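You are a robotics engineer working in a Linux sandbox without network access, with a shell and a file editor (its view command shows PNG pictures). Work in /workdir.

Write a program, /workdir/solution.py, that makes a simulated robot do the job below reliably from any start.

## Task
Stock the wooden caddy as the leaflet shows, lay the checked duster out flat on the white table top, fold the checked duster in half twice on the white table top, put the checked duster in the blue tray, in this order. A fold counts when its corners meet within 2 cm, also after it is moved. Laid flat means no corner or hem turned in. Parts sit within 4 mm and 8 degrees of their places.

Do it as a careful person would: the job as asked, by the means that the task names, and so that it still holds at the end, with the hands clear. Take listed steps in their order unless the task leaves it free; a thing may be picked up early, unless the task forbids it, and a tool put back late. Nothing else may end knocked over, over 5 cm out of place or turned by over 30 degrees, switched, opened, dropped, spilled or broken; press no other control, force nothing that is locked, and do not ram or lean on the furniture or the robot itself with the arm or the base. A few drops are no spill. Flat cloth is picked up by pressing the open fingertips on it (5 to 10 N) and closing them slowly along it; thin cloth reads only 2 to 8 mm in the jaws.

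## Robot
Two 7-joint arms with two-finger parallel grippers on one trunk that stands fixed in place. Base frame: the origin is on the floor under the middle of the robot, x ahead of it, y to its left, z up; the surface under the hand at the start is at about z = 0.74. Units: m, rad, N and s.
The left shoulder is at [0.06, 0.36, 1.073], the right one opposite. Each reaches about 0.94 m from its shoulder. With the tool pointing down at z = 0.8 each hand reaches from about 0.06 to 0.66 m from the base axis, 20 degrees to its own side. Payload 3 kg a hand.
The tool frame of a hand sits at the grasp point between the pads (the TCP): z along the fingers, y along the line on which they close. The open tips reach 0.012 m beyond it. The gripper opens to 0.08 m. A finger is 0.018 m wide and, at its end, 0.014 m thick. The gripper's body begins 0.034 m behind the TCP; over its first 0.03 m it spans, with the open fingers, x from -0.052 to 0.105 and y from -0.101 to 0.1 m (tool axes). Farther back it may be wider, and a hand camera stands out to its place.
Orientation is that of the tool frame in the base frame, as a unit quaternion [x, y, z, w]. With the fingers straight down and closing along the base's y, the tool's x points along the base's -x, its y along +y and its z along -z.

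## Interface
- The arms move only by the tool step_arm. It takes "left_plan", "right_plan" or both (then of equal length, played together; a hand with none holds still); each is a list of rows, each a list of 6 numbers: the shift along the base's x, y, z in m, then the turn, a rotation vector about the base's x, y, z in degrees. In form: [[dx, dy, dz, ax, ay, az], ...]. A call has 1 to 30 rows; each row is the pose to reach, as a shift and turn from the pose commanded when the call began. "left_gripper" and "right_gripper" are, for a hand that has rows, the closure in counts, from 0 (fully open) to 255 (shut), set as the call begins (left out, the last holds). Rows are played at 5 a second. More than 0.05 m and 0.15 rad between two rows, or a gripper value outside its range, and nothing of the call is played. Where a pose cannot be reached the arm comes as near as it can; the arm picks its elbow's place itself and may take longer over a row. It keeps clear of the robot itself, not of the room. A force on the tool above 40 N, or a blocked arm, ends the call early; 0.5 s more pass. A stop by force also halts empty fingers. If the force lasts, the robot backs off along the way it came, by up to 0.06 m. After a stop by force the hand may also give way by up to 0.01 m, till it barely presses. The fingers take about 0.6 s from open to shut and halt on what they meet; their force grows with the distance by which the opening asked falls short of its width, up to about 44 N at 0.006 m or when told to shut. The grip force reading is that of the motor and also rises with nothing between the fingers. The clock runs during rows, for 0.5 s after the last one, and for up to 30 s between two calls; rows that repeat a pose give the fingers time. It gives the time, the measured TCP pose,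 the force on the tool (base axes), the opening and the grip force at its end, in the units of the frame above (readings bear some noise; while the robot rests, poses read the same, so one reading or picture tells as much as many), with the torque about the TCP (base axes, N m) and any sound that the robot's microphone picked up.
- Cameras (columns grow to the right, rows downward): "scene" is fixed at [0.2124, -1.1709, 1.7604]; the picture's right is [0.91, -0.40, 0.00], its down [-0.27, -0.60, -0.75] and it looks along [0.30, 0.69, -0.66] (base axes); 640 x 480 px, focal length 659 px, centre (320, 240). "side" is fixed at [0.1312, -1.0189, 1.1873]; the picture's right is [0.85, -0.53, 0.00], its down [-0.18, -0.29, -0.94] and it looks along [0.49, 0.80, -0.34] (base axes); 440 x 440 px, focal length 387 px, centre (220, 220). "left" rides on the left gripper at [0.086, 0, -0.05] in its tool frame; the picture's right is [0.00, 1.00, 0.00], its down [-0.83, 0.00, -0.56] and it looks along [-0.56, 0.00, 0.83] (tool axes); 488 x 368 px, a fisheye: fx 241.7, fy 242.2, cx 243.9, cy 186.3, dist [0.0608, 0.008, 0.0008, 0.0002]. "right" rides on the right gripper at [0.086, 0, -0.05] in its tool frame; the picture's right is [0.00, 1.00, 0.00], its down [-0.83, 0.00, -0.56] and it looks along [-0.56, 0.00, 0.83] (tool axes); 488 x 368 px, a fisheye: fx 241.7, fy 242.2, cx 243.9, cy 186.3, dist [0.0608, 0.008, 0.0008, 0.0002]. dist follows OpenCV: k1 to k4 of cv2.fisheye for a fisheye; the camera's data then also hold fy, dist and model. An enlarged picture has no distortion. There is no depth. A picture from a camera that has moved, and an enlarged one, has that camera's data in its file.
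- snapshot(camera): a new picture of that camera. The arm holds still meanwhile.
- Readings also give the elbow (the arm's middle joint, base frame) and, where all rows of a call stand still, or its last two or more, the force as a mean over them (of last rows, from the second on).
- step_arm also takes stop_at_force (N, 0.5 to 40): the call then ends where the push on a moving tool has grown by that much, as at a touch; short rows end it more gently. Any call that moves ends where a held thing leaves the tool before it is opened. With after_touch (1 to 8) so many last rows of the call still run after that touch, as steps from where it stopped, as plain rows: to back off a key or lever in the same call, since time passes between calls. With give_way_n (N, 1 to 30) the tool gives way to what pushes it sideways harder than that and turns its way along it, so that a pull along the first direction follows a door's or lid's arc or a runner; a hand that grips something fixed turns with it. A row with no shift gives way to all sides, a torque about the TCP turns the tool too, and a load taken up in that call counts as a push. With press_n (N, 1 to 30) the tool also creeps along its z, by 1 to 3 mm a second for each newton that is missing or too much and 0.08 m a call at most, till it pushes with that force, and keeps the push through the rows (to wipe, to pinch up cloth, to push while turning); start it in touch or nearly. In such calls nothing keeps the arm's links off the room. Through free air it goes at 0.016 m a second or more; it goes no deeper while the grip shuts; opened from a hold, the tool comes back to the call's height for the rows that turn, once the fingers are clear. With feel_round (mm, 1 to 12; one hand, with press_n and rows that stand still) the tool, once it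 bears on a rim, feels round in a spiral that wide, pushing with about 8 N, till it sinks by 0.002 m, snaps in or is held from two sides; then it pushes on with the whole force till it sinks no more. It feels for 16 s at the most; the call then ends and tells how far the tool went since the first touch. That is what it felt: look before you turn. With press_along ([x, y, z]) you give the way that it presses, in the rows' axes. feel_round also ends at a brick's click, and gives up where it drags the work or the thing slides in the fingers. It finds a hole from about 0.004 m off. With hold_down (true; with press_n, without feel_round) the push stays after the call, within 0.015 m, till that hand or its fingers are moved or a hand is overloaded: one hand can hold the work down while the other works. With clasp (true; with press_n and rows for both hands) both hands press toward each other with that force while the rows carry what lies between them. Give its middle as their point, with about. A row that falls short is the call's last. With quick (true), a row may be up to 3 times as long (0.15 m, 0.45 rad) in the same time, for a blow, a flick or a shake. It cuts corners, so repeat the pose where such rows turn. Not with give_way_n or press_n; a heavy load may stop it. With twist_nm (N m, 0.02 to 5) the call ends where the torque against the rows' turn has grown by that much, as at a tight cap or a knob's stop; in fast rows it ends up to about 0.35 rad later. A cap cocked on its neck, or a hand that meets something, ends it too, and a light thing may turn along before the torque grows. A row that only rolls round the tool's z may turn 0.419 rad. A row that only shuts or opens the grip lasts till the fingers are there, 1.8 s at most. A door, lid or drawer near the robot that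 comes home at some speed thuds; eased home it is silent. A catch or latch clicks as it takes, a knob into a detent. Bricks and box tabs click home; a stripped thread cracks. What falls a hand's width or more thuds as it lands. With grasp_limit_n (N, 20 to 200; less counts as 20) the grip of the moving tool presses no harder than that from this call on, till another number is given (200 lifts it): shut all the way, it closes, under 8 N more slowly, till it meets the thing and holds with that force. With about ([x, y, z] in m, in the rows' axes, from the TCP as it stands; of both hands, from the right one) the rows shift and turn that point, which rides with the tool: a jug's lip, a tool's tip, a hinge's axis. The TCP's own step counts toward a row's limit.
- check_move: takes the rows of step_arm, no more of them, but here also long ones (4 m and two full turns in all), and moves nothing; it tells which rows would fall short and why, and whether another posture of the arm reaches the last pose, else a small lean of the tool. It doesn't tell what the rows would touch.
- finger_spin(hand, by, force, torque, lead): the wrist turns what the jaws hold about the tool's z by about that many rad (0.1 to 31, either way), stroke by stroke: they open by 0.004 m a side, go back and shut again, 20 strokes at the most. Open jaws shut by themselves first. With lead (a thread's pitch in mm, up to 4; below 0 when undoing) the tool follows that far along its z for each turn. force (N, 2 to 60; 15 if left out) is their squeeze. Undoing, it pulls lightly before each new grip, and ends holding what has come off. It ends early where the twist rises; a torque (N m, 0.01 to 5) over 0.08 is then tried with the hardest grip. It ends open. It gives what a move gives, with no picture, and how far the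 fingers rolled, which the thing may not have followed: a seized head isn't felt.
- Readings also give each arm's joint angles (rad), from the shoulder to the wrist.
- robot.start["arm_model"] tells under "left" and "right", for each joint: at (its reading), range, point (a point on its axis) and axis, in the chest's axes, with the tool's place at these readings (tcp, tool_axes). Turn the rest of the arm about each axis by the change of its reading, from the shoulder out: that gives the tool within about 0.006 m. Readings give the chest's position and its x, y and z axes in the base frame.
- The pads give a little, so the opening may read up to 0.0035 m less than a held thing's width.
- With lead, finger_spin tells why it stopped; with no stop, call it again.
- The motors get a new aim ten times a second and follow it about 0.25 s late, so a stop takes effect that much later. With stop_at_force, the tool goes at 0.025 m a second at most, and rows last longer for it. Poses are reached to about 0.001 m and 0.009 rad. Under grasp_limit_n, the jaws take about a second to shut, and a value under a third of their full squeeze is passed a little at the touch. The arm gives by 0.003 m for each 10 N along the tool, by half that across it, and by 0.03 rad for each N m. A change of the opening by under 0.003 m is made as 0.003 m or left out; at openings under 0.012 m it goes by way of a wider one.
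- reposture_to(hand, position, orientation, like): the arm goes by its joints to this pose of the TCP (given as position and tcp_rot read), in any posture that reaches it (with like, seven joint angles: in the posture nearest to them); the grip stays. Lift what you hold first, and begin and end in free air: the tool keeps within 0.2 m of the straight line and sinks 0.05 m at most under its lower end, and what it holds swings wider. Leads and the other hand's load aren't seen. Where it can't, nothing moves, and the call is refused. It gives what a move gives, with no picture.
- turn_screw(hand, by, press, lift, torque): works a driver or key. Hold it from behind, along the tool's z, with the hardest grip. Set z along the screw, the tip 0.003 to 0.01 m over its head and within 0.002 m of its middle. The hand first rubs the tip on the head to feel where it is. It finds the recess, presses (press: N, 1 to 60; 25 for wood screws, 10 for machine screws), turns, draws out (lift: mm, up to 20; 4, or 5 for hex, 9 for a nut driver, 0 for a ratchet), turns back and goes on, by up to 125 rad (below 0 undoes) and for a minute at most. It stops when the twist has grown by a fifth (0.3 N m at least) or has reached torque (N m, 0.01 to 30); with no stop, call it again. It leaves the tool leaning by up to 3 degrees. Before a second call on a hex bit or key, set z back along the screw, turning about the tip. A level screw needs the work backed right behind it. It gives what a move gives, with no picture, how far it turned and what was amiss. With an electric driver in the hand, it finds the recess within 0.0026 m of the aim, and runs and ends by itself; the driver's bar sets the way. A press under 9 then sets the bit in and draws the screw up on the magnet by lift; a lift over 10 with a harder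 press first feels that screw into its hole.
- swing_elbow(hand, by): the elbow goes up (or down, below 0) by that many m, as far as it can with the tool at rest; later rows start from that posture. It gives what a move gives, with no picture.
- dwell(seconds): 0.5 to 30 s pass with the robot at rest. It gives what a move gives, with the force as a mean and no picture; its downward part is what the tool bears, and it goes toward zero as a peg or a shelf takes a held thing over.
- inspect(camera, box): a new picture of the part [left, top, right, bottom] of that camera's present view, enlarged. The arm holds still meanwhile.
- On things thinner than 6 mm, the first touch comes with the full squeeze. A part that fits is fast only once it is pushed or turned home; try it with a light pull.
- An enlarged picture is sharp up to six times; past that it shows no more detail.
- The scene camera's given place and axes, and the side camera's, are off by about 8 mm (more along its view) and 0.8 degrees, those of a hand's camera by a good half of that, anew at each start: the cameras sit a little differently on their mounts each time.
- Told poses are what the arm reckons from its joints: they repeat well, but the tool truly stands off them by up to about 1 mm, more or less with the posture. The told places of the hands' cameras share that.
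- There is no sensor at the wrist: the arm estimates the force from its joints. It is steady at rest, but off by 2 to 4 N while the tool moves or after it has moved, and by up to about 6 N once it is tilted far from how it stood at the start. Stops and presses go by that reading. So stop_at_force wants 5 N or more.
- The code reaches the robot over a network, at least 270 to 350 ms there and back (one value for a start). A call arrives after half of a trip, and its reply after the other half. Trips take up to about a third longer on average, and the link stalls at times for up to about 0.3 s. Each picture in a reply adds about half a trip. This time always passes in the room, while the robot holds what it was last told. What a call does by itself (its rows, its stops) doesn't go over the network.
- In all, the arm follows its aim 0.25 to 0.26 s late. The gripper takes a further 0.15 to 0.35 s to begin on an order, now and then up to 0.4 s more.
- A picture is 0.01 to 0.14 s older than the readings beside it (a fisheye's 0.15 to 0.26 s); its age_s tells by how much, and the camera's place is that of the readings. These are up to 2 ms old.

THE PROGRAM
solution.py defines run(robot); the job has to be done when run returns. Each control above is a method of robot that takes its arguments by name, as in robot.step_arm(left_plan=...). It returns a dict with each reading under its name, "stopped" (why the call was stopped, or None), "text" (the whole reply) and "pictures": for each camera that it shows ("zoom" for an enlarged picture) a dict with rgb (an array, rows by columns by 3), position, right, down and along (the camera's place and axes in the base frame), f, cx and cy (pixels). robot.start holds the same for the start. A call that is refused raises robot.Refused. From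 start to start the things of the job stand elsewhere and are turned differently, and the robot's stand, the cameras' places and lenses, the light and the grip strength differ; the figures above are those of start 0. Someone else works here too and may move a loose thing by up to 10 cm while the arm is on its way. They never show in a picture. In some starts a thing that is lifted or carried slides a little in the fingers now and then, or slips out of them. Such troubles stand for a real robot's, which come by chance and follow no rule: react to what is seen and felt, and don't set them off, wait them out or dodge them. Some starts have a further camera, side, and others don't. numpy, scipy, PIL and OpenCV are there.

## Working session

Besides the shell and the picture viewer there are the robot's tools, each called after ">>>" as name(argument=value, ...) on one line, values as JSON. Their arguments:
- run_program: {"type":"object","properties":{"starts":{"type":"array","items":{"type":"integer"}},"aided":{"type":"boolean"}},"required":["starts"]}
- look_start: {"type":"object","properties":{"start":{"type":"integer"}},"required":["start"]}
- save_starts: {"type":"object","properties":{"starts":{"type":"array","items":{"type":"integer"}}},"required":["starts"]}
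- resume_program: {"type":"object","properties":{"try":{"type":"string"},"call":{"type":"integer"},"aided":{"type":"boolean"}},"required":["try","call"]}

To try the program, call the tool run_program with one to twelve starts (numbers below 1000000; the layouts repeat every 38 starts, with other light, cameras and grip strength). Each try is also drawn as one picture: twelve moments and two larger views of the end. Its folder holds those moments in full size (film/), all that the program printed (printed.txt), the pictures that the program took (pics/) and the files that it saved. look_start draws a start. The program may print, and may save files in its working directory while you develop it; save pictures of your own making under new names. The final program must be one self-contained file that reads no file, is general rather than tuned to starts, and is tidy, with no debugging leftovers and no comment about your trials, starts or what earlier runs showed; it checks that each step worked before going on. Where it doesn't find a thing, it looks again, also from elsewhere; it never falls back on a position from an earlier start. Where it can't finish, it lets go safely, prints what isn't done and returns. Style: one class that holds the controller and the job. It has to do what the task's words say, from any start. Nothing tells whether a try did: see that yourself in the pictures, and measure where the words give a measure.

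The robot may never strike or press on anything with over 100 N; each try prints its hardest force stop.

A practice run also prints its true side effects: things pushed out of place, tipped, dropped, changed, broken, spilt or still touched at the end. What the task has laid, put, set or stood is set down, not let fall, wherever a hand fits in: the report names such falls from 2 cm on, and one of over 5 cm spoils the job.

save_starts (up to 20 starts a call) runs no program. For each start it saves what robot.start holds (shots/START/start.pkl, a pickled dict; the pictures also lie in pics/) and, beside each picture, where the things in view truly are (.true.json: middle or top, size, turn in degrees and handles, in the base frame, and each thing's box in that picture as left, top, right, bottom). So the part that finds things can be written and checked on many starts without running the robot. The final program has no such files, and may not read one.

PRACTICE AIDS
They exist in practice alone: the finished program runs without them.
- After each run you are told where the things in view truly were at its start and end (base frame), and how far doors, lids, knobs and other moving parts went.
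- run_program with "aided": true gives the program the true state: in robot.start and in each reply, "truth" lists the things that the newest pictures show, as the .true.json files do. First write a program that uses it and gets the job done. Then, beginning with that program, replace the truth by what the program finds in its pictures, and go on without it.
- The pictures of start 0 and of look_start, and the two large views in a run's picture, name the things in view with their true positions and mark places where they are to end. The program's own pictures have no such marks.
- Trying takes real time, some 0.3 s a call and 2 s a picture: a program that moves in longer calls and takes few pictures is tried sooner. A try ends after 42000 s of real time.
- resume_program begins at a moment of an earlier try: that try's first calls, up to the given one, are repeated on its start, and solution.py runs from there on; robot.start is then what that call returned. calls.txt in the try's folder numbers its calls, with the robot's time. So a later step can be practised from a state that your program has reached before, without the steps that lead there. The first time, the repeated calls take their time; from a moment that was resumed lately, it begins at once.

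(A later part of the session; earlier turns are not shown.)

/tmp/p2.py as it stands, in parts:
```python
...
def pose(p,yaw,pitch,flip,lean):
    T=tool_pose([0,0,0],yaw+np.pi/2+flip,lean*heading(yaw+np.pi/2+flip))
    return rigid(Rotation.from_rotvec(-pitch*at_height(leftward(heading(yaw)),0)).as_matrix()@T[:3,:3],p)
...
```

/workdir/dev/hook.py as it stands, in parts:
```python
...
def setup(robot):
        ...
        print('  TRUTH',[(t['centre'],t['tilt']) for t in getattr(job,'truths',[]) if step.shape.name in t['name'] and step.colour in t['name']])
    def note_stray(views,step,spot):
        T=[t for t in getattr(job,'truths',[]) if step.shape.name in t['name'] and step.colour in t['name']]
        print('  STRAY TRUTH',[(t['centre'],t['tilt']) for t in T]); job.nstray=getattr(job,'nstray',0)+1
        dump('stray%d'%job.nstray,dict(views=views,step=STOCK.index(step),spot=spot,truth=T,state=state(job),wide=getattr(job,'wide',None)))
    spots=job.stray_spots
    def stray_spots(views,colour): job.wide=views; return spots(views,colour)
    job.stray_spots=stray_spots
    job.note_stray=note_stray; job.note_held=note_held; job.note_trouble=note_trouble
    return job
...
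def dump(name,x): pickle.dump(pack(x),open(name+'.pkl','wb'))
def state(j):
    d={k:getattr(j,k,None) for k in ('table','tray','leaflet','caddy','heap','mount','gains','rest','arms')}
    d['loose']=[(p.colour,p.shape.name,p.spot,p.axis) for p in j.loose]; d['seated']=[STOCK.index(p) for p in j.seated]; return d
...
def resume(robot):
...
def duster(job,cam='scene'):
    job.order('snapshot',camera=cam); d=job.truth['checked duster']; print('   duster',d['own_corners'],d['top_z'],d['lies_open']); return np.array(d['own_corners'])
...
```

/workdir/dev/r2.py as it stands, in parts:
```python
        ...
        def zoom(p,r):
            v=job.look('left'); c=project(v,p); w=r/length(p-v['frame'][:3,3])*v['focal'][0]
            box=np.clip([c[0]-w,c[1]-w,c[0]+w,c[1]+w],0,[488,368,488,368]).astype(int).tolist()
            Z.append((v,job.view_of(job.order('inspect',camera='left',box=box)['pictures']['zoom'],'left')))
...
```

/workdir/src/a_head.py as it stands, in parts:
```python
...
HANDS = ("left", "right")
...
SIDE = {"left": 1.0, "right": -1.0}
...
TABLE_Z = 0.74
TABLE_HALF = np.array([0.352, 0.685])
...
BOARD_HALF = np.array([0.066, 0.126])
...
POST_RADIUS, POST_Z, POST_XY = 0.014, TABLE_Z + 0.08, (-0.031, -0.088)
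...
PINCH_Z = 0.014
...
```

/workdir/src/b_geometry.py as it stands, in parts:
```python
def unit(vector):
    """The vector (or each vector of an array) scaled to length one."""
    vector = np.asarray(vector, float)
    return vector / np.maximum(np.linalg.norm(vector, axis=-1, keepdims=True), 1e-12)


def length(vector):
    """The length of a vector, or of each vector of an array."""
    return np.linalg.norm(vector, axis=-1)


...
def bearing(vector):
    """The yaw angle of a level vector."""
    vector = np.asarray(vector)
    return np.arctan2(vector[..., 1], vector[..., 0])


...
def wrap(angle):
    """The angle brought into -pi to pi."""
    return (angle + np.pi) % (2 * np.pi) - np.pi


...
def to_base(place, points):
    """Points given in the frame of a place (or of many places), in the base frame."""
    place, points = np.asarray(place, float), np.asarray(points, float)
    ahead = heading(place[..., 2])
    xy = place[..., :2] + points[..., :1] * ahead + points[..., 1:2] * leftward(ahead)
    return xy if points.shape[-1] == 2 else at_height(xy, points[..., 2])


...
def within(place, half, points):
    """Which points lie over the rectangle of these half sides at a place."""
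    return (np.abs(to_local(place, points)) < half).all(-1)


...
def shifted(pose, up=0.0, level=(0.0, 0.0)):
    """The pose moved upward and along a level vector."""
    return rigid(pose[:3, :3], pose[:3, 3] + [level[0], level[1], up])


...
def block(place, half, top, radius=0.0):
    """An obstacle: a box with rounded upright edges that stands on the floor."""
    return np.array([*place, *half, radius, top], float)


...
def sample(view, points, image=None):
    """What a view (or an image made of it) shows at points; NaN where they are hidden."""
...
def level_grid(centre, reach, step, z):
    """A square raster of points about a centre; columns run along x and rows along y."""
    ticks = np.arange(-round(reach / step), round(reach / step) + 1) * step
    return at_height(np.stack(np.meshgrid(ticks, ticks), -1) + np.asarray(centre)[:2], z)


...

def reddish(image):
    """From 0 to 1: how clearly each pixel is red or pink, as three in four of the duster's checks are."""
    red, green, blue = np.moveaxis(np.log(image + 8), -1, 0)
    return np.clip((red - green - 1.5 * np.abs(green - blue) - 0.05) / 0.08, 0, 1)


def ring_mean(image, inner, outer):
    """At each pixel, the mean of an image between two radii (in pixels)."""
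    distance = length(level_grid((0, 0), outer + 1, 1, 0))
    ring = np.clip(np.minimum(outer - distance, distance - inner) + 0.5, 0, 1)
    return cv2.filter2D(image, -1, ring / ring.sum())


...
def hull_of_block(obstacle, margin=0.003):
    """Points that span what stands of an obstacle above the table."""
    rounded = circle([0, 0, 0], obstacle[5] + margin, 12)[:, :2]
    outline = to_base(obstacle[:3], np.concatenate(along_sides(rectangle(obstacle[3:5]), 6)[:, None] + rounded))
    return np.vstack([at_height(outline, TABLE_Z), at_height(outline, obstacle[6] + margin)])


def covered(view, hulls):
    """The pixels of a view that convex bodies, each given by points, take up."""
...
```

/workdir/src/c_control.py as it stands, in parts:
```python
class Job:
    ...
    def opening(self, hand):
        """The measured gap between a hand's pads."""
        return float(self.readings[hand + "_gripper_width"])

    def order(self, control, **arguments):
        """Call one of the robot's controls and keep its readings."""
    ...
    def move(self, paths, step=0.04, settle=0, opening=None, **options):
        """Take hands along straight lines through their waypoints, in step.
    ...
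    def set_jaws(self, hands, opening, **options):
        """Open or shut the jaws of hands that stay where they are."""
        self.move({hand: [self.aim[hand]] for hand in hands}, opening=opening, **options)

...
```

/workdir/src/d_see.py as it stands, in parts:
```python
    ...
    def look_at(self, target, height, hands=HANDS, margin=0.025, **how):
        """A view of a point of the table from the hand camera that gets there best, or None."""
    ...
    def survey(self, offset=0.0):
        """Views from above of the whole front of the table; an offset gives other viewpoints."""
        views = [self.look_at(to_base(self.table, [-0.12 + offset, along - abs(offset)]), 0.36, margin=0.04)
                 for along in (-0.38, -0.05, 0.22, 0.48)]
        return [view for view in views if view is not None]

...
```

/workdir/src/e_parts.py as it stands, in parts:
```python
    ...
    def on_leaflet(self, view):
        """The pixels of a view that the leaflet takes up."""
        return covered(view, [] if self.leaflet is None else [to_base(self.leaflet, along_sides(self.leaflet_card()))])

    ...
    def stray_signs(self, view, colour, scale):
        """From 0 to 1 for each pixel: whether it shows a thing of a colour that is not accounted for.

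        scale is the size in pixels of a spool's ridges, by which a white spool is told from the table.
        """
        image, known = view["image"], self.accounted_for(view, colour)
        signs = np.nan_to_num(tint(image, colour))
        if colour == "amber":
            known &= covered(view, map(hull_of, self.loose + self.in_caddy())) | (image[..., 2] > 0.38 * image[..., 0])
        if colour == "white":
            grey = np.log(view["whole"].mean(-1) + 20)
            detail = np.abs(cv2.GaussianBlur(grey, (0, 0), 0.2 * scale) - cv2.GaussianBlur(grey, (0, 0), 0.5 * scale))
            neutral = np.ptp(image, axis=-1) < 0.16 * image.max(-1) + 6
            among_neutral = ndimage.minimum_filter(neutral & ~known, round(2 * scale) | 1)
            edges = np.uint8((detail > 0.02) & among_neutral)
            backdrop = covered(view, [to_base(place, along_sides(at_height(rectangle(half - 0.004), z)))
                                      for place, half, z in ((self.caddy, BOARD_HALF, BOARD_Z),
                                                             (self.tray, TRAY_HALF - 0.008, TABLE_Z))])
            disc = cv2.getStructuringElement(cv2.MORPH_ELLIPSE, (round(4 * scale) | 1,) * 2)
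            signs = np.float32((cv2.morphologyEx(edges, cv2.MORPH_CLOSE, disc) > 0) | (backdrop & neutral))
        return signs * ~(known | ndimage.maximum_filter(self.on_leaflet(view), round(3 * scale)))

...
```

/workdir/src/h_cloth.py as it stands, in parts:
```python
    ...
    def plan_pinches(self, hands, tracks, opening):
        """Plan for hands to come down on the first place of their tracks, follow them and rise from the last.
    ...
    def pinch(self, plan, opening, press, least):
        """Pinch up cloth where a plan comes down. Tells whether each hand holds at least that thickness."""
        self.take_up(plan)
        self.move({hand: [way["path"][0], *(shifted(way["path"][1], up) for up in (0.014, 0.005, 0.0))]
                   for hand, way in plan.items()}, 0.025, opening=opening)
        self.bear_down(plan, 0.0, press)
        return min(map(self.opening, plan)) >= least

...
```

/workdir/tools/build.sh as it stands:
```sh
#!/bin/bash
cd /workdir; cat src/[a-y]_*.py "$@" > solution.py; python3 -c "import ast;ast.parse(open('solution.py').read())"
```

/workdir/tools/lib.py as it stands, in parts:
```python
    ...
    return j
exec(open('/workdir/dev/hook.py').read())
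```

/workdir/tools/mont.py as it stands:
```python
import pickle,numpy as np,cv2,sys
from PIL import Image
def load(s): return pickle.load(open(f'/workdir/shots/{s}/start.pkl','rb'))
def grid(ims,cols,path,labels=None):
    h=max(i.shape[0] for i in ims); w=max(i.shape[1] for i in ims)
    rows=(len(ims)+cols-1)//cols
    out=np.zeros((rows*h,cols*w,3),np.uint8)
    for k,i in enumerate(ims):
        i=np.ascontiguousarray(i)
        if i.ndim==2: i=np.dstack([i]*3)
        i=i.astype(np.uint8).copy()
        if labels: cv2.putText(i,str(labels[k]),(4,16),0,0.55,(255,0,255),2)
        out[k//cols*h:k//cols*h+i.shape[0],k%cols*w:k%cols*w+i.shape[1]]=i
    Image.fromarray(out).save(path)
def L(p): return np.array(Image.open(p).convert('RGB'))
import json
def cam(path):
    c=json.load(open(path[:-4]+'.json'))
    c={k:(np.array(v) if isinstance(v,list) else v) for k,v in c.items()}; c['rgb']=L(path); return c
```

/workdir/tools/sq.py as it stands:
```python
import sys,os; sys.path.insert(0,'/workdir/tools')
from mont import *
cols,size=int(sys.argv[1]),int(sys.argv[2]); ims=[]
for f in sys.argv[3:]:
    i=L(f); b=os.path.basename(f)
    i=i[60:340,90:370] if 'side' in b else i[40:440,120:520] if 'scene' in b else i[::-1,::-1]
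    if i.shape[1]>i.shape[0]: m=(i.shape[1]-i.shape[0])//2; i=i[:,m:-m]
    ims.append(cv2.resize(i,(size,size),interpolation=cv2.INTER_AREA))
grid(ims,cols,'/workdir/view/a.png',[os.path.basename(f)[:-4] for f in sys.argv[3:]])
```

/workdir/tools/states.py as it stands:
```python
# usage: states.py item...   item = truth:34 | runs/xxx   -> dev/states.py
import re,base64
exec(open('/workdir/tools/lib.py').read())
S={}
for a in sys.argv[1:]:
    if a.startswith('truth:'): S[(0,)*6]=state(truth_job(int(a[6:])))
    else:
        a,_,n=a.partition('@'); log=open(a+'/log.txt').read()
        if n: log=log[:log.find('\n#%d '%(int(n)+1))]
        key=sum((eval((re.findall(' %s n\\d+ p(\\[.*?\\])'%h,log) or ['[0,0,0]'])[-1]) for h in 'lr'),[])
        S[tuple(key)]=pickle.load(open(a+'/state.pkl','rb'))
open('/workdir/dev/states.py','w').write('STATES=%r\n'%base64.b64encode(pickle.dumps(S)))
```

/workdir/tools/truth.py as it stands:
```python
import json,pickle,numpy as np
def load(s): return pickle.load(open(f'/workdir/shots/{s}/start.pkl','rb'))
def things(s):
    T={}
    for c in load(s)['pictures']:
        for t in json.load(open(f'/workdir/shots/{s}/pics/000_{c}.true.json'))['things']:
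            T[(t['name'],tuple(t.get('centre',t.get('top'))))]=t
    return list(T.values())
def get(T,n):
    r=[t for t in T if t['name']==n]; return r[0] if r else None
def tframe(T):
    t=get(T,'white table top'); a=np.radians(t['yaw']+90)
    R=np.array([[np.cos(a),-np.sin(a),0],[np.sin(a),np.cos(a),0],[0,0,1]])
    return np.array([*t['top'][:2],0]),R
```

View /workdir/view/a.png

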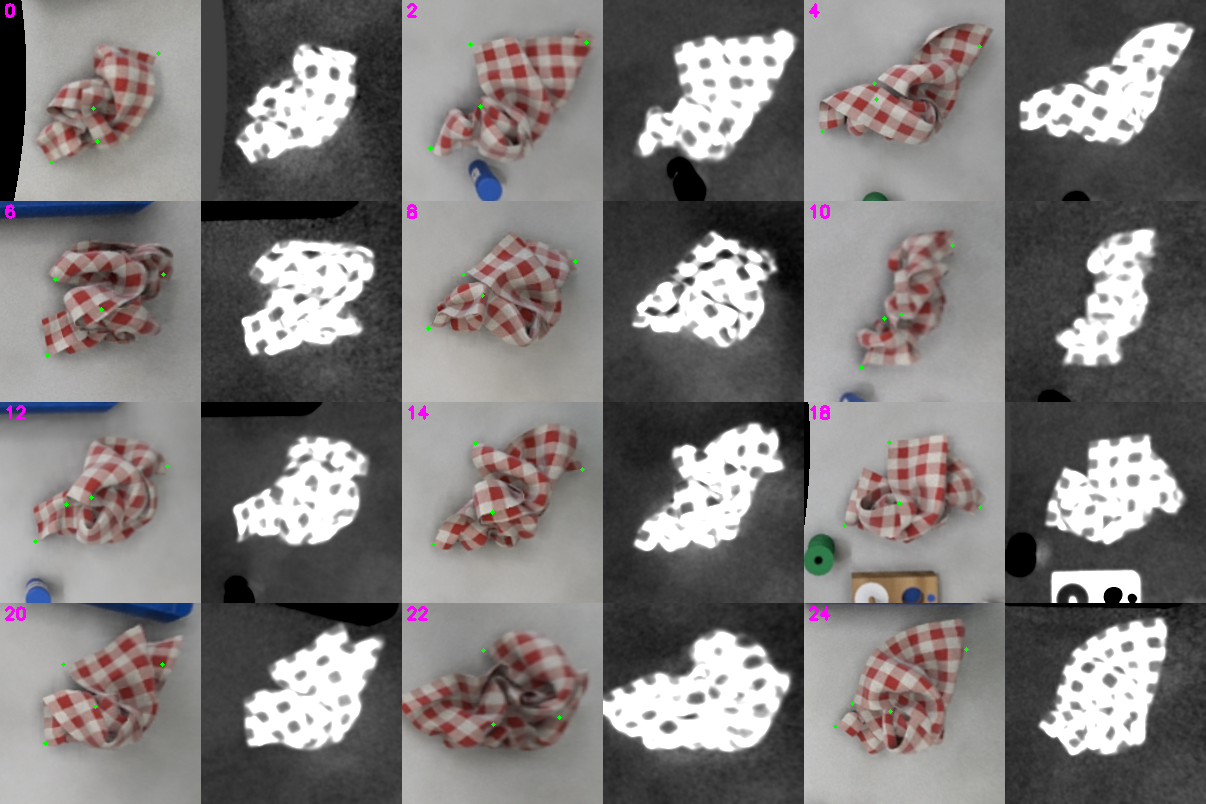

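```bash
cd /workdir && cat > src/g_look.py <<'E'

    # ------------------------------------------------------------ seeing the duster

    def duster_outline(self, views):
        """The duster's outline (anticlockwise, a point every 2 mm) in views, and whether they show it all round."""
        raster = level_grid(self.table, 0.8, 0.002, TABLE_Z + 0.002)
        layers = []
        for view in views:
            caddy = covered(view, [hull_of_block(block(self.caddy, BOARD_HALF, POST_Z))])
            layer = sample(view, raster, np.where(caddy | self.on_leaflet(view), np.float32("nan"), redness(view["image"])))
            layer[unit(view["frame"][:3, 3] - raster)[..., 2] < 0.55] = np.nan
            layers.append(layer - np.nanpercentile(layer[within(self.table, TABLE_HALF, raster) & (layer > -0.1)], 35))
        red = np.fmin.reduce(layers)
        checks = cv2.morphologyEx(np.uint8(red > 0.09), cv2.MORPH_OPEN, disc(1))
        patches, _ = cv2.findContours(cv2.morphologyEx(checks, cv2.MORPH_CLOSE, disc(12)), cv2.RETR_EXTERNAL,
                                      cv2.CHAIN_APPROX_NONE)
        if max(map(cv2.contourArea, patches), default=0) < 1000:
            return None, False
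        columns, rows = max(patches, key=cv2.contourArea)[::-1, 0].T
        unseen = ndimage.maximum_filter(np.isnan(red), 9)[rows, columns]
        return evenly(raster[rows, columns, :2], 0.002), not unseen.any()

    def see_duster(self):
        """The duster's outline, seen from above where it last lay or, failing that, sought over the whole table."""
        views, outline = [], None
        for turn in (0.0, -0.6, 0.6, -1.2):
            view = self.look_at(self.duster, 0.46, slant=0.15, yaw=self.table[2] + turn)
            views += [] if view is None else [view]
            outline, whole = self.duster_outline(views) if views else (None, False)
            if outline is None:
                outline, whole = self.duster_outline(self.survey(0.05 * turn))[0], False
            if outline is not None:
                self.duster = (outline.min(0) + outline.max(0)) / 2
            if whole:
                break
        if outline is None:
            raise RuntimeError("the duster was not found")
        self.note_duster(views, outline)
        return outline, views
E
python3 - <<'E'
import re
p='/workdir/src/b_geometry.py'; s=open(p).read()
old=s[s.index('def reddish(image):'):s.index('def ring_mean')]
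new='''def redness(image):
    """High on what is red or pink, as three in four of the duster's checks are; about zero on the table."""
    red, green, blue = np.moveaxis(np.log(image + 8), -1, 0)
    return red - green - np.abs(green - blue)


def reddish(image):
    """From 0 to 1: how clearly each pixel is red or pink, as three in four of the duster's checks are."""
    red, green, blue = np.moveaxis(np.log(image + 8), -1, 0)
    return np.clip((red - green - 1.5 * np.abs(green - blue) - 0.05) / 0.08, 0, 1)


def disc(radius):
    """A round brush of a radius in pixels."""
    return cv2.getStructuringElement(cv2.MORPH_ELLIPSE, (2 * radius + 1,) * 2)


def evenly(loop, step):
    """Points a step apart along a closed line, slightly smoothed."""
    loop = ndimage.gaussian_filter1d(loop, 1.5, axis=0, mode="wrap")
    loop = np.vstack([loop, loop[:1]])
    run = np.r_[0.0, np.cumsum(length(np.diff(loop, axis=0)))]
    return np.transpose([np.interp(np.arange(0, run[-1], step), run, axis) for axis in loop.T])


def tips_of(outline):
    """The tips of an outline, as rows of x, y, the yaw that each points to and its angle."""
    def way(first, last):
        return unit(np.roll(outline, -last, 0) - np.roll(outline, -first, 0))

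    ahead, behind = way(0, 25), way(0, -25)
    angles = (bearing(behind) - bearing(ahead)) % (2 * np.pi)
    tips = (angles == ndimage.minimum_filter1d(angles, 41, mode="wrap")) & (angles < 2.3)
    return np.c_[outline, bearing(-ahead - behind), angles][tips]


'''
s=s.replace(old,new); open(p,'w').write(s)
p='/workdir/src/e_parts.py'; s=open(p).read()
s=s.replace('''            disc = cv2.getStructuringElement(cv2.MORPH_ELLIPSE, (round(4 * scale) | 1,) * 2)
            signs = np.float32((cv2.morphologyEx(edges, cv2.MORPH_CLOSE, disc) > 0) | (backdrop & neutral))''','''            signs = np.float32((cv2.morphologyEx(edges, cv2.MORPH_CLOSE, disc(round(4 * scale) // 2)) > 0) | (backdrop & neutral))''')
open(p,'w').write(s)
p='/workdir/dev/hook.py'; s=open(p).read()
s=s.replace('''    job.note_stray=note_stray;''','''    def note_duster(views,outline):
        job.ndust=getattr(job,'ndust',0)+1; d=job.truth.get('checked duster')
        if d: D=np.array(d['own_corners']); print('  DUSTER',job.ndust,D[:,:2].tolist(),'adj',np.round(length(D-np.roll(D,-1,0))*1000),d['top_z'],d['lies_open'])
        dump('dust%02d'%job.ndust,dict(views=[{k:v for k,v in w.items() if k!='whole'} for w in views],outline=outline,truth=d,state=state(job),call=job.ncall))
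    job.note_duster=note_duster; job.note_hang=lambda:None
    job.note_stray=note_stray;''').replace("'caddy','heap','mount'","'caddy','heap','duster','home','mount'")
open(p,'w').write(s)
E
cat > dev/c12.py <<'E'
def run(robot):
    job=resume(robot)
    try:
        job.duster,job.heap=job.heap[:2],None
        O,V=job.see_duster(); T=tips_of(O); print(T)
        d=length(T[:,None,:2]-T[:,:2]); a,b=T[list(np.unravel_index(d.argmax(),d.shape))]
        if a[1]<b[1]: a,b=b,a
        z0=TABLE_Z+PINCH_Z; mid=np.array([*to_base(job.table,[-0.352+0.15,-0.03]),0.0])
        tr=[]
        for t,s in ((a,1),(b,-1)):
            p=to_base(t[:3],[-0.035,0]); y=t[2]+wrap(s*np.pi/2-t[2])
            tr.append(np.array([[*p,t[2],z0+0.008],[*p,t[2],z0+0.15],[*to_base(mid,[0,s*0.095]),y,z0+0.42],[*to_base(mid,[0,s*0.23]),y,z0+0.42]]))
        plan=job.plan_pinches(HANDS,tr,0.046); print({h:w['index'] for h,w in plan.items()})
        print('pinch',job.pinch(plan,0.046,8,0.0015),[job.opening(h) for h in HANDS])
        job.move({h:w['path'][2:4] for h,w in plan.items()},0.03,settle=3); duster(job)
        hit=job.move({h:w['path'][4:5] for h,w in plan.items()},0.002,stop_at_force=5)
        gapn=lambda:length(job.pose('left')[:3,3]-job.pose('right')[:3,3])
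        print('hit',hit,gapn()); duster(job); job.order('snapshot',camera='side')
        for k in range(5):
            job.move({h:[shifted(job.aim[h],0,(0,-SIDE[h]*0.003))] for h in HANDS},settle=2); print(gapn())
    except Exception: traceback.print_exc(file=sys.stdout)
    dump('state',state(job))
E
python3 tools/states.py runs/023_start{0,3,6,12,18,33} && tools/build.sh dev/hook.py dev/states.py dev/c12.py
```

```text
(no output)
```

>>> resume_program(try="023_start0", call=224, aided=true)

```text
start 0: the program ran to its end; ended at 453 s after 20 calls; force stops 0; side effects: sk cloth is still touched; picture: runs/040_start0/film.png
truly, at the start (base frame, m): wooden caddy middle [0.66, 0.216, 0.78], turned -86.0 degrees; white sleeving spool middle [0.523, 0.24, 0.762], turned -17.0 degrees; red sleeving spool middle [0.424, 0.304, 0.762], turned -158.0 degrees; yellow sleeving spool middle [0.492, 0.041, 0.762], turned -63.0 degrees; green sleeving spool middle [0.713, 0.41, 0.762], turned 6.0 degrees; blue terminal pot middle [0.446, 0.237, 0.764], turned -117.0 degrees; red terminal pot middle [0.526, 0.165, 0.764], turned -179.0 degrees; yellow terminal pot middle [0.65, 0.507, 0.764], turned 78.0 degrees; amber tape roll middle [0.53, 0.38, 0.749], turned -110.0 degrees; amber tape roll middle [0.468, 0.496, 0.749], turned 65.0 degrees; amber tape roll middle [0.574, 0.499, 0.749], turned 162.0 degrees; checked duster middle [0.627, -0.164, 0.765], its own corners [[0.549, -0.064, 0.743], [0.617, -0.151, 0.741], [0.72, -0.239, 0.741], [0.623, -0.098, 0.775]], 17% lying open; white table top top [0.723, -0.097, 0.74], turned -88.0 degrees; tray top [0.619, -0.489, 0.744], turned -104.0 degrees; blue tray middle [0.619, -0.489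, 0.757], turned -104.0 degrees; caddy leaflet middle [0.916, 0.292, 0.873], turned -89.0 degrees
truly, at the end (base frame, m): wooden caddy middle [0.664, 0.212, 0.78], turned -89.0 degrees; white sleeving spool middle [0.699, 0.304, 0.78], turned -11.0 degrees; red sleeving spool middle [0.699, 0.243, 0.78], turned -161.0 degrees; yellow sleeving spool middle [0.7, 0.181, 0.78], turned -67.0 degrees; green sleeving spool middle [0.7, 0.12, 0.78], turned -27.0 degrees; blue terminal pot middle [0.636, 0.306, 0.77], turned -95.0 degrees; red terminal pot middle [0.636, 0.248, 0.77], turned 171.0 degrees; yellow terminal pot middle [0.636, 0.193, 0.77], turned -13.0 degrees; amber tape roll middle [0.634, 0.123, 0.767], turned -139.0 degrees; amber tape roll middle [0.634, 0.124, 0.786], turned 20.0 degrees; amber tape roll middle [0.635, 0.124, 0.805], turned 122.0 degrees; checked duster middle [0.525, -0.152, 1.14], its own corners [[0.537, 0.054, 1.151], [0.524, -0.051, 1.0], [0.528, -0.329, 1.155], [0.561, -0.276, 1.066]], 17% lying open; white table top top [0.723, -0.097, 0.74], turned -88.0 degrees; tray top [0.619, -0.489, 0.744], turned -104.0 degrees
```

```bash
cd /workdir; r=$(ls -d runs/* | tail -1); echo $r; cut -c1-220 $r/log.txt; ls $r/pics; python3 tools/sq.py 4 320 $r/pics/*.png
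```

```text
runs/040_start0
#1 410.5/2 repo  l n0 p[0.3864, 0.4098, 1.0401] f[-0.7, -1.0, 0.3] w0.065 dq 0.01 
#2 413.9/3 repo  r n0 p[0.6223, -0.1557, 1.1265] f[0.2, -1.3, 0.8] w0.08 dq 0.02 
#3 413.9/4 snap right  
  DUSTER 1 [[0.549, -0.064], [0.617, -0.151], [0.72, -0.239], [0.623, -0.098]] adj [110. 135. 174.  87.] 0.811 0.17
[[ 0.7074 -0.2451 -0.6954  1.7723]
 [ 0.547  -0.0699  2.0467  1.5719]
 [ 0.6324 -0.2584 -2.0595  1.8488]]
{'left': np.int64(7), 'right': np.int64(7)}
#4 419.3/7 repo  r n0 p[0.6808, -0.2226, 0.842] f[0.4, 0.1, 0.0] w0.08 dq 0.04 
#5 422.6/8 repo  l n0 p[0.5639, -0.101, 0.8416] f[-0.6, -1.2, 0.8] w0.065 dq 0.02 
#6 425.2/12 step  l n6 p[0.5643, -0.1008, 0.7618] f[0.2, -1.2, 1.7] w0.046 r n6 p[0.6802, -0.2223, 0.762] f[-0.8, -0.8, 1.9] w0.046  
#7 426.6/16 step  l n3 p[0.5633, -0.1003, 0.757] f[0.3, -1.2, 2.3] w0.046 r n3 p[0.681, -0.2224, 0.7589] f[-0.9, 0.0, 4.7] w0.046  press_n 
#8 429.2/28 step  l n1 p[0.5643, -0.1011, 0.7559] f[-0.8, -1.0, 7.0] w0.0042 r n1 p[0.6816, -0.2223, 0.7583] f[-0.5, -1.8, 7.4] w0.004  press_n 
#9 430.6/35 step  l n3 p[0.5635, -0.1008, 0.7608] f[-0.6, -1.6, -0.2] w0.0042 r n3 p[0.6802, -0.2221, 0.7633] f[-0.1, -1.4, -1.1] w0.004  
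pinch True [0.0042, 0.004]
#10 435.5/54 step  l n19 p[0.5231, -0.0422, 1.1741] f[-0.4, -1.1, -0.2] w0.0042 r n19 p[0.5231, -0.2324, 1.1739] f[-0.2, -1.1, -0.2] w0.004  
#11 435.5/56 snap scene  
   duster [[0.537, 0.003, 1.151], [0.498, -0.056, 0.991], [0.528, -0.279, 1.155], [0.569, -0.176, 1.091]] 1.211 0.15
#12 442.8/81 step  l n30 p[0.5232, 0.0172, 1.1737] f[-0.1, -4.4, -1.0] w0.0042 r n30 p[0.523, -0.2921, 1.1734] f[0.3, 2.5, 0.5] w0.0038  stop_at_force 
#13 444.9/90 step  l n30 p[0.5228, 0.0236, 1.1737] f[-0.2, -6.6, 0.7] w0.0042 r n30 p[0.5237, -0.2966, 1.1737] f[0.2, 5.4, 0.6] w0.0038  stop_at_force stopped in row 6 (right hand): the force on the tool changed by as mu
hit True 0.3202012648319803
#14 444.9/92 snap scene  
   duster [[0.537, 0.068, 1.15], [0.522, -0.066, 1.021], [0.528, -0.343, 1.155], [0.564, -0.276, 1.067]] 1.206 0.17
#15 444.9/95 snap side  
#16 447.3/102 step  l n3 p[0.5234, 0.0213, 1.1736] f[-0.7, -4.0, 0.7] w0.0042 r n3 p[0.5232, -0.2948, 1.1734] f[0.5, 3.8, 0.5] w0.0038  
0.31610012654220815
#17 448.8/108 step  l n3 p[0.5232, 0.0177, 1.1742] f[-1.3, -2.9, 0.3] w0.0042 r n3 p[0.523, -0.2922, 1.1735] f[0.0, 2.4, 0.6] w0.0038  
0.30990085511337334
#18 450.2/112 step  l n3 p[0.5233, 0.0153, 1.1742] f[-0.6, -2.3, 0.4] w0.0042 r n3 p[0.5232, -0.2889, 1.1734] f[0.1, 0.7, -0.2] w0.0038  
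0.3042010683741922
#19 451.6/117 step  l n3 p[0.5233, 0.012, 1.1743] f[0.5, -1.1, 0.8] w0.0042 r n3 p[0.5229, -0.2867, 1.1744] f[0.2, -0.1, -0.9] w0.0038  
0.2987002845663191
#20 453.0/122 step  l n3 p[0.5232, 0.0095, 1.1741] f[-0.1, -1.3, -0.2] w0.0042 r n3 p[0.5227, -0.2834, 1.1742] f[0.6, -1.3, -0.1] w0.0038  
0.2929004438371509
264_left.json
264_left.png
267_right.json
267_right.png
276_scene.json
276_scene.png
279_scene.json
279_scene.png
280_side.json
280_side.png
```

View /workdir/view/a.png

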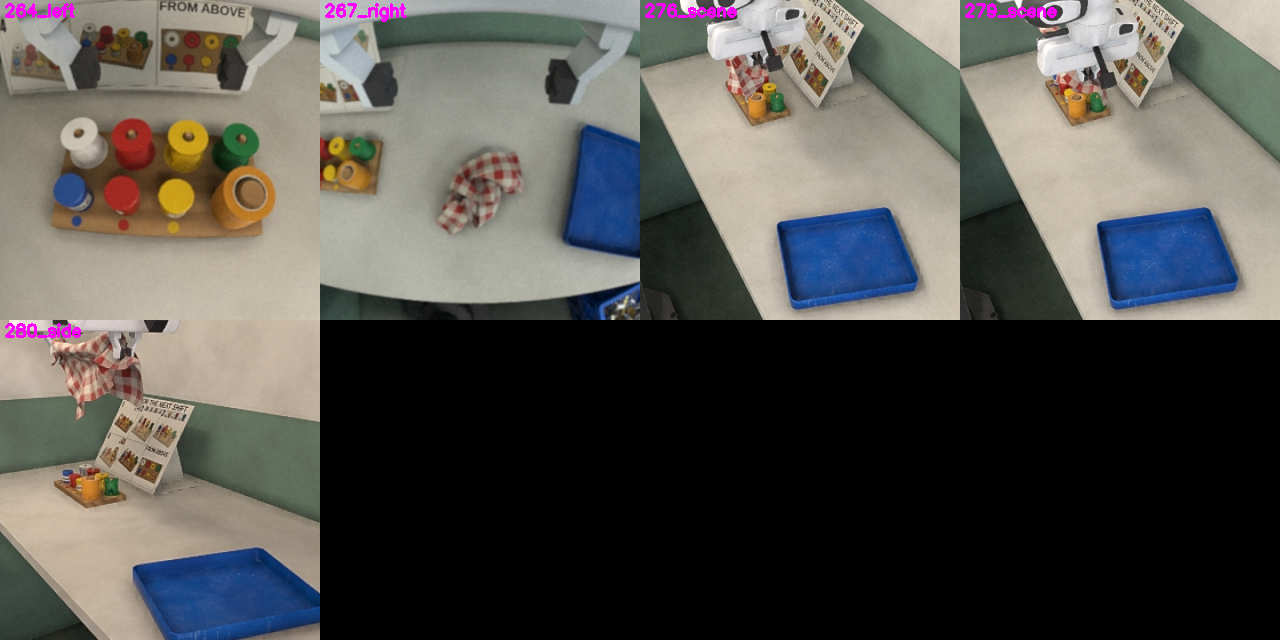

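```bash
cd /workdir && cat > dev/c13.py <<'E'
def run(robot):
    job=resume(robot)
    def pic(): duster(job); job.order('inspect',camera='side',box=[60,0,320,260])
    try:
        pic(); job.set_jaws(['right'],0.05); job.move({'left':[shifted(job.aim['left'],0.1)],'right':[shifted(job.aim['right'],0.1,(-0.1,-0.1))]},settle=5); pic()
        a=job.aim['left']
        job.order('step_arm',left_plan=[[0,0,z,0,0,0] for z in (0.06,-0.06,0.06,-0.06,0.06,-0.06,0,0,0,0,0)],quick=True); pic()
    except Exception: traceback.print_exc(file=sys.stdout)
    dump('state',state(job))
E
python3 tools/states.py runs/040_start0 && tools/build.sh dev/hook.py dev/states.py dev/c13.py; tail -1 runs/040_start0/calls.txt
```

```text
244 453.0 s step_arm
```

>>> resume_program(try="040_start0", call=244, aided=true)

```text
start 0: the program ran to its end; ended at 464 s after 9 calls; force stops 0; side effects: sk cloth is still touched; picture: runs/041_start0/film.png
truly, at the start (base frame, m): wooden caddy middle [0.66, 0.216, 0.78], turned -86.0 degrees; white sleeving spool middle [0.523, 0.24, 0.762], turned -17.0 degrees; red sleeving spool middle [0.424, 0.304, 0.762], turned -158.0 degrees; yellow sleeving spool middle [0.492, 0.041, 0.762], turned -63.0 degrees; green sleeving spool middle [0.713, 0.41, 0.762], turned 6.0 degrees; blue terminal pot middle [0.446, 0.237, 0.764], turned -117.0 degrees; red terminal pot middle [0.526, 0.165, 0.764], turned -179.0 degrees; yellow terminal pot middle [0.65, 0.507, 0.764], turned 78.0 degrees; amber tape roll middle [0.53, 0.38, 0.749], turned -110.0 degrees; amber tape roll middle [0.468, 0.496, 0.749], turned 65.0 degrees; amber tape roll middle [0.574, 0.499, 0.749], turned 162.0 degrees; checked duster middle [0.627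, -0.164, 0.765], its own corners [[0.549, -0.064, 0.743], [0.617, -0.151, 0.741], [0.72, -0.239, 0.741], [0.623, -0.098, 0.775]], 17% lying open; white table top top [0.723, -0.097, 0.74], turned -88.0 degrees; tray top [0.619, -0.489, 0.744], turned -104.0 degrees; blue tray middle [0.619, -0.489, 0.757], turned -104.0 degrees; caddy leaflet middle [0.916, 0.292, 0.873], turned -89.0 degrees
truly, at the end (base frame, m): wooden caddy middle [0.664, 0.212, 0.78], turned -89.0 degrees; white sleeving spool middle [0.699, 0.304, 0.78], turned -11.0 degrees; red sleeving spool middle [0.699, 0.243, 0.78], turned -161.0 degrees; yellow sleeving spool middle [0.7, 0.181, 0.78], turned -67.0 degrees; green sleeving spool middle [0.7, 0.12, 0.78], turned -27.0 degrees; blue terminal pot middle [0.636, 0.306, 0.77], turned -95.0 degrees; red terminal pot middle [0.636, 0.248, 0.77], turned 171.0 degrees; yellow terminal pot middle [0.636, 0.193, 0.77], turned -13.0 degrees; amber tape roll middle [0.634, 0.123, 0.767], turned -139.0 degrees; amber tape roll middle [0.634, 0.124, 0.786], turned 20.0 degrees; amber tape roll middle [0.635, 0.124, 0.805], turned 122.0 degrees; checked duster middle [0.527, -0.015, 1.099], its own corners [[0.537, 0.054, 1.252], [0.543, 0.017, 1.084], [0.554, -0.013, 0.858], [0.529, 0.025, 0.967]], 8% lying open; white table top top [0.723, -0.097, 0.74], turned -88.0 degrees; tray top [0.619, -0.489, 0.744], turned -104.0 degrees
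```

```bash
cd /workdir; r=$(ls -d runs/* | tail -1); echo $r; grep -v "snap\|insp" $r/log.txt | cut -c1-220; python3 -c "
exec(open('tools/lib.py').read())
montage([L(f)[:,44:444] for f in sorted(glob.glob('$r/pics/*zoom.png'))],3,'view/a.png')"
```

```text
runs/041_start0
   duster [[0.537, 0.054, 1.151], [0.523, -0.051, 1.001], [0.528, -0.329, 1.155], [0.561, -0.276, 1.066]] 1.205 0.17
#3 455.7/9 step  r n1 p[0.5227, -0.2835, 1.1741] f[0.1, -1.1, 0.5] w0.0496  
#4 458.6/17 step  l n10 p[0.5232, 0.0095, 1.274] f[-0.5, -1.8, -0.2] w0.0042 r n10 p[0.4226, -0.3832, 1.2734] f[0.6, 0.4, -0.8] w0.0496  
   duster [[0.537, 0.055, 1.251], [0.543, 0.016, 1.084], [0.547, -0.03, 0.858], [0.533, 0.025, 0.966]] 1.286 0.08
#7 463.1/29 step  l n11 p[0.523, 0.0092, 1.2744] f[0.4, -0.8, 0.3] w0.0042  
   duster [[0.537, 0.054, 1.252], [0.543, 0.017, 1.084], [0.555, -0.014, 0.858], [0.529, 0.025, 0.967]] 1.287 0.07
```

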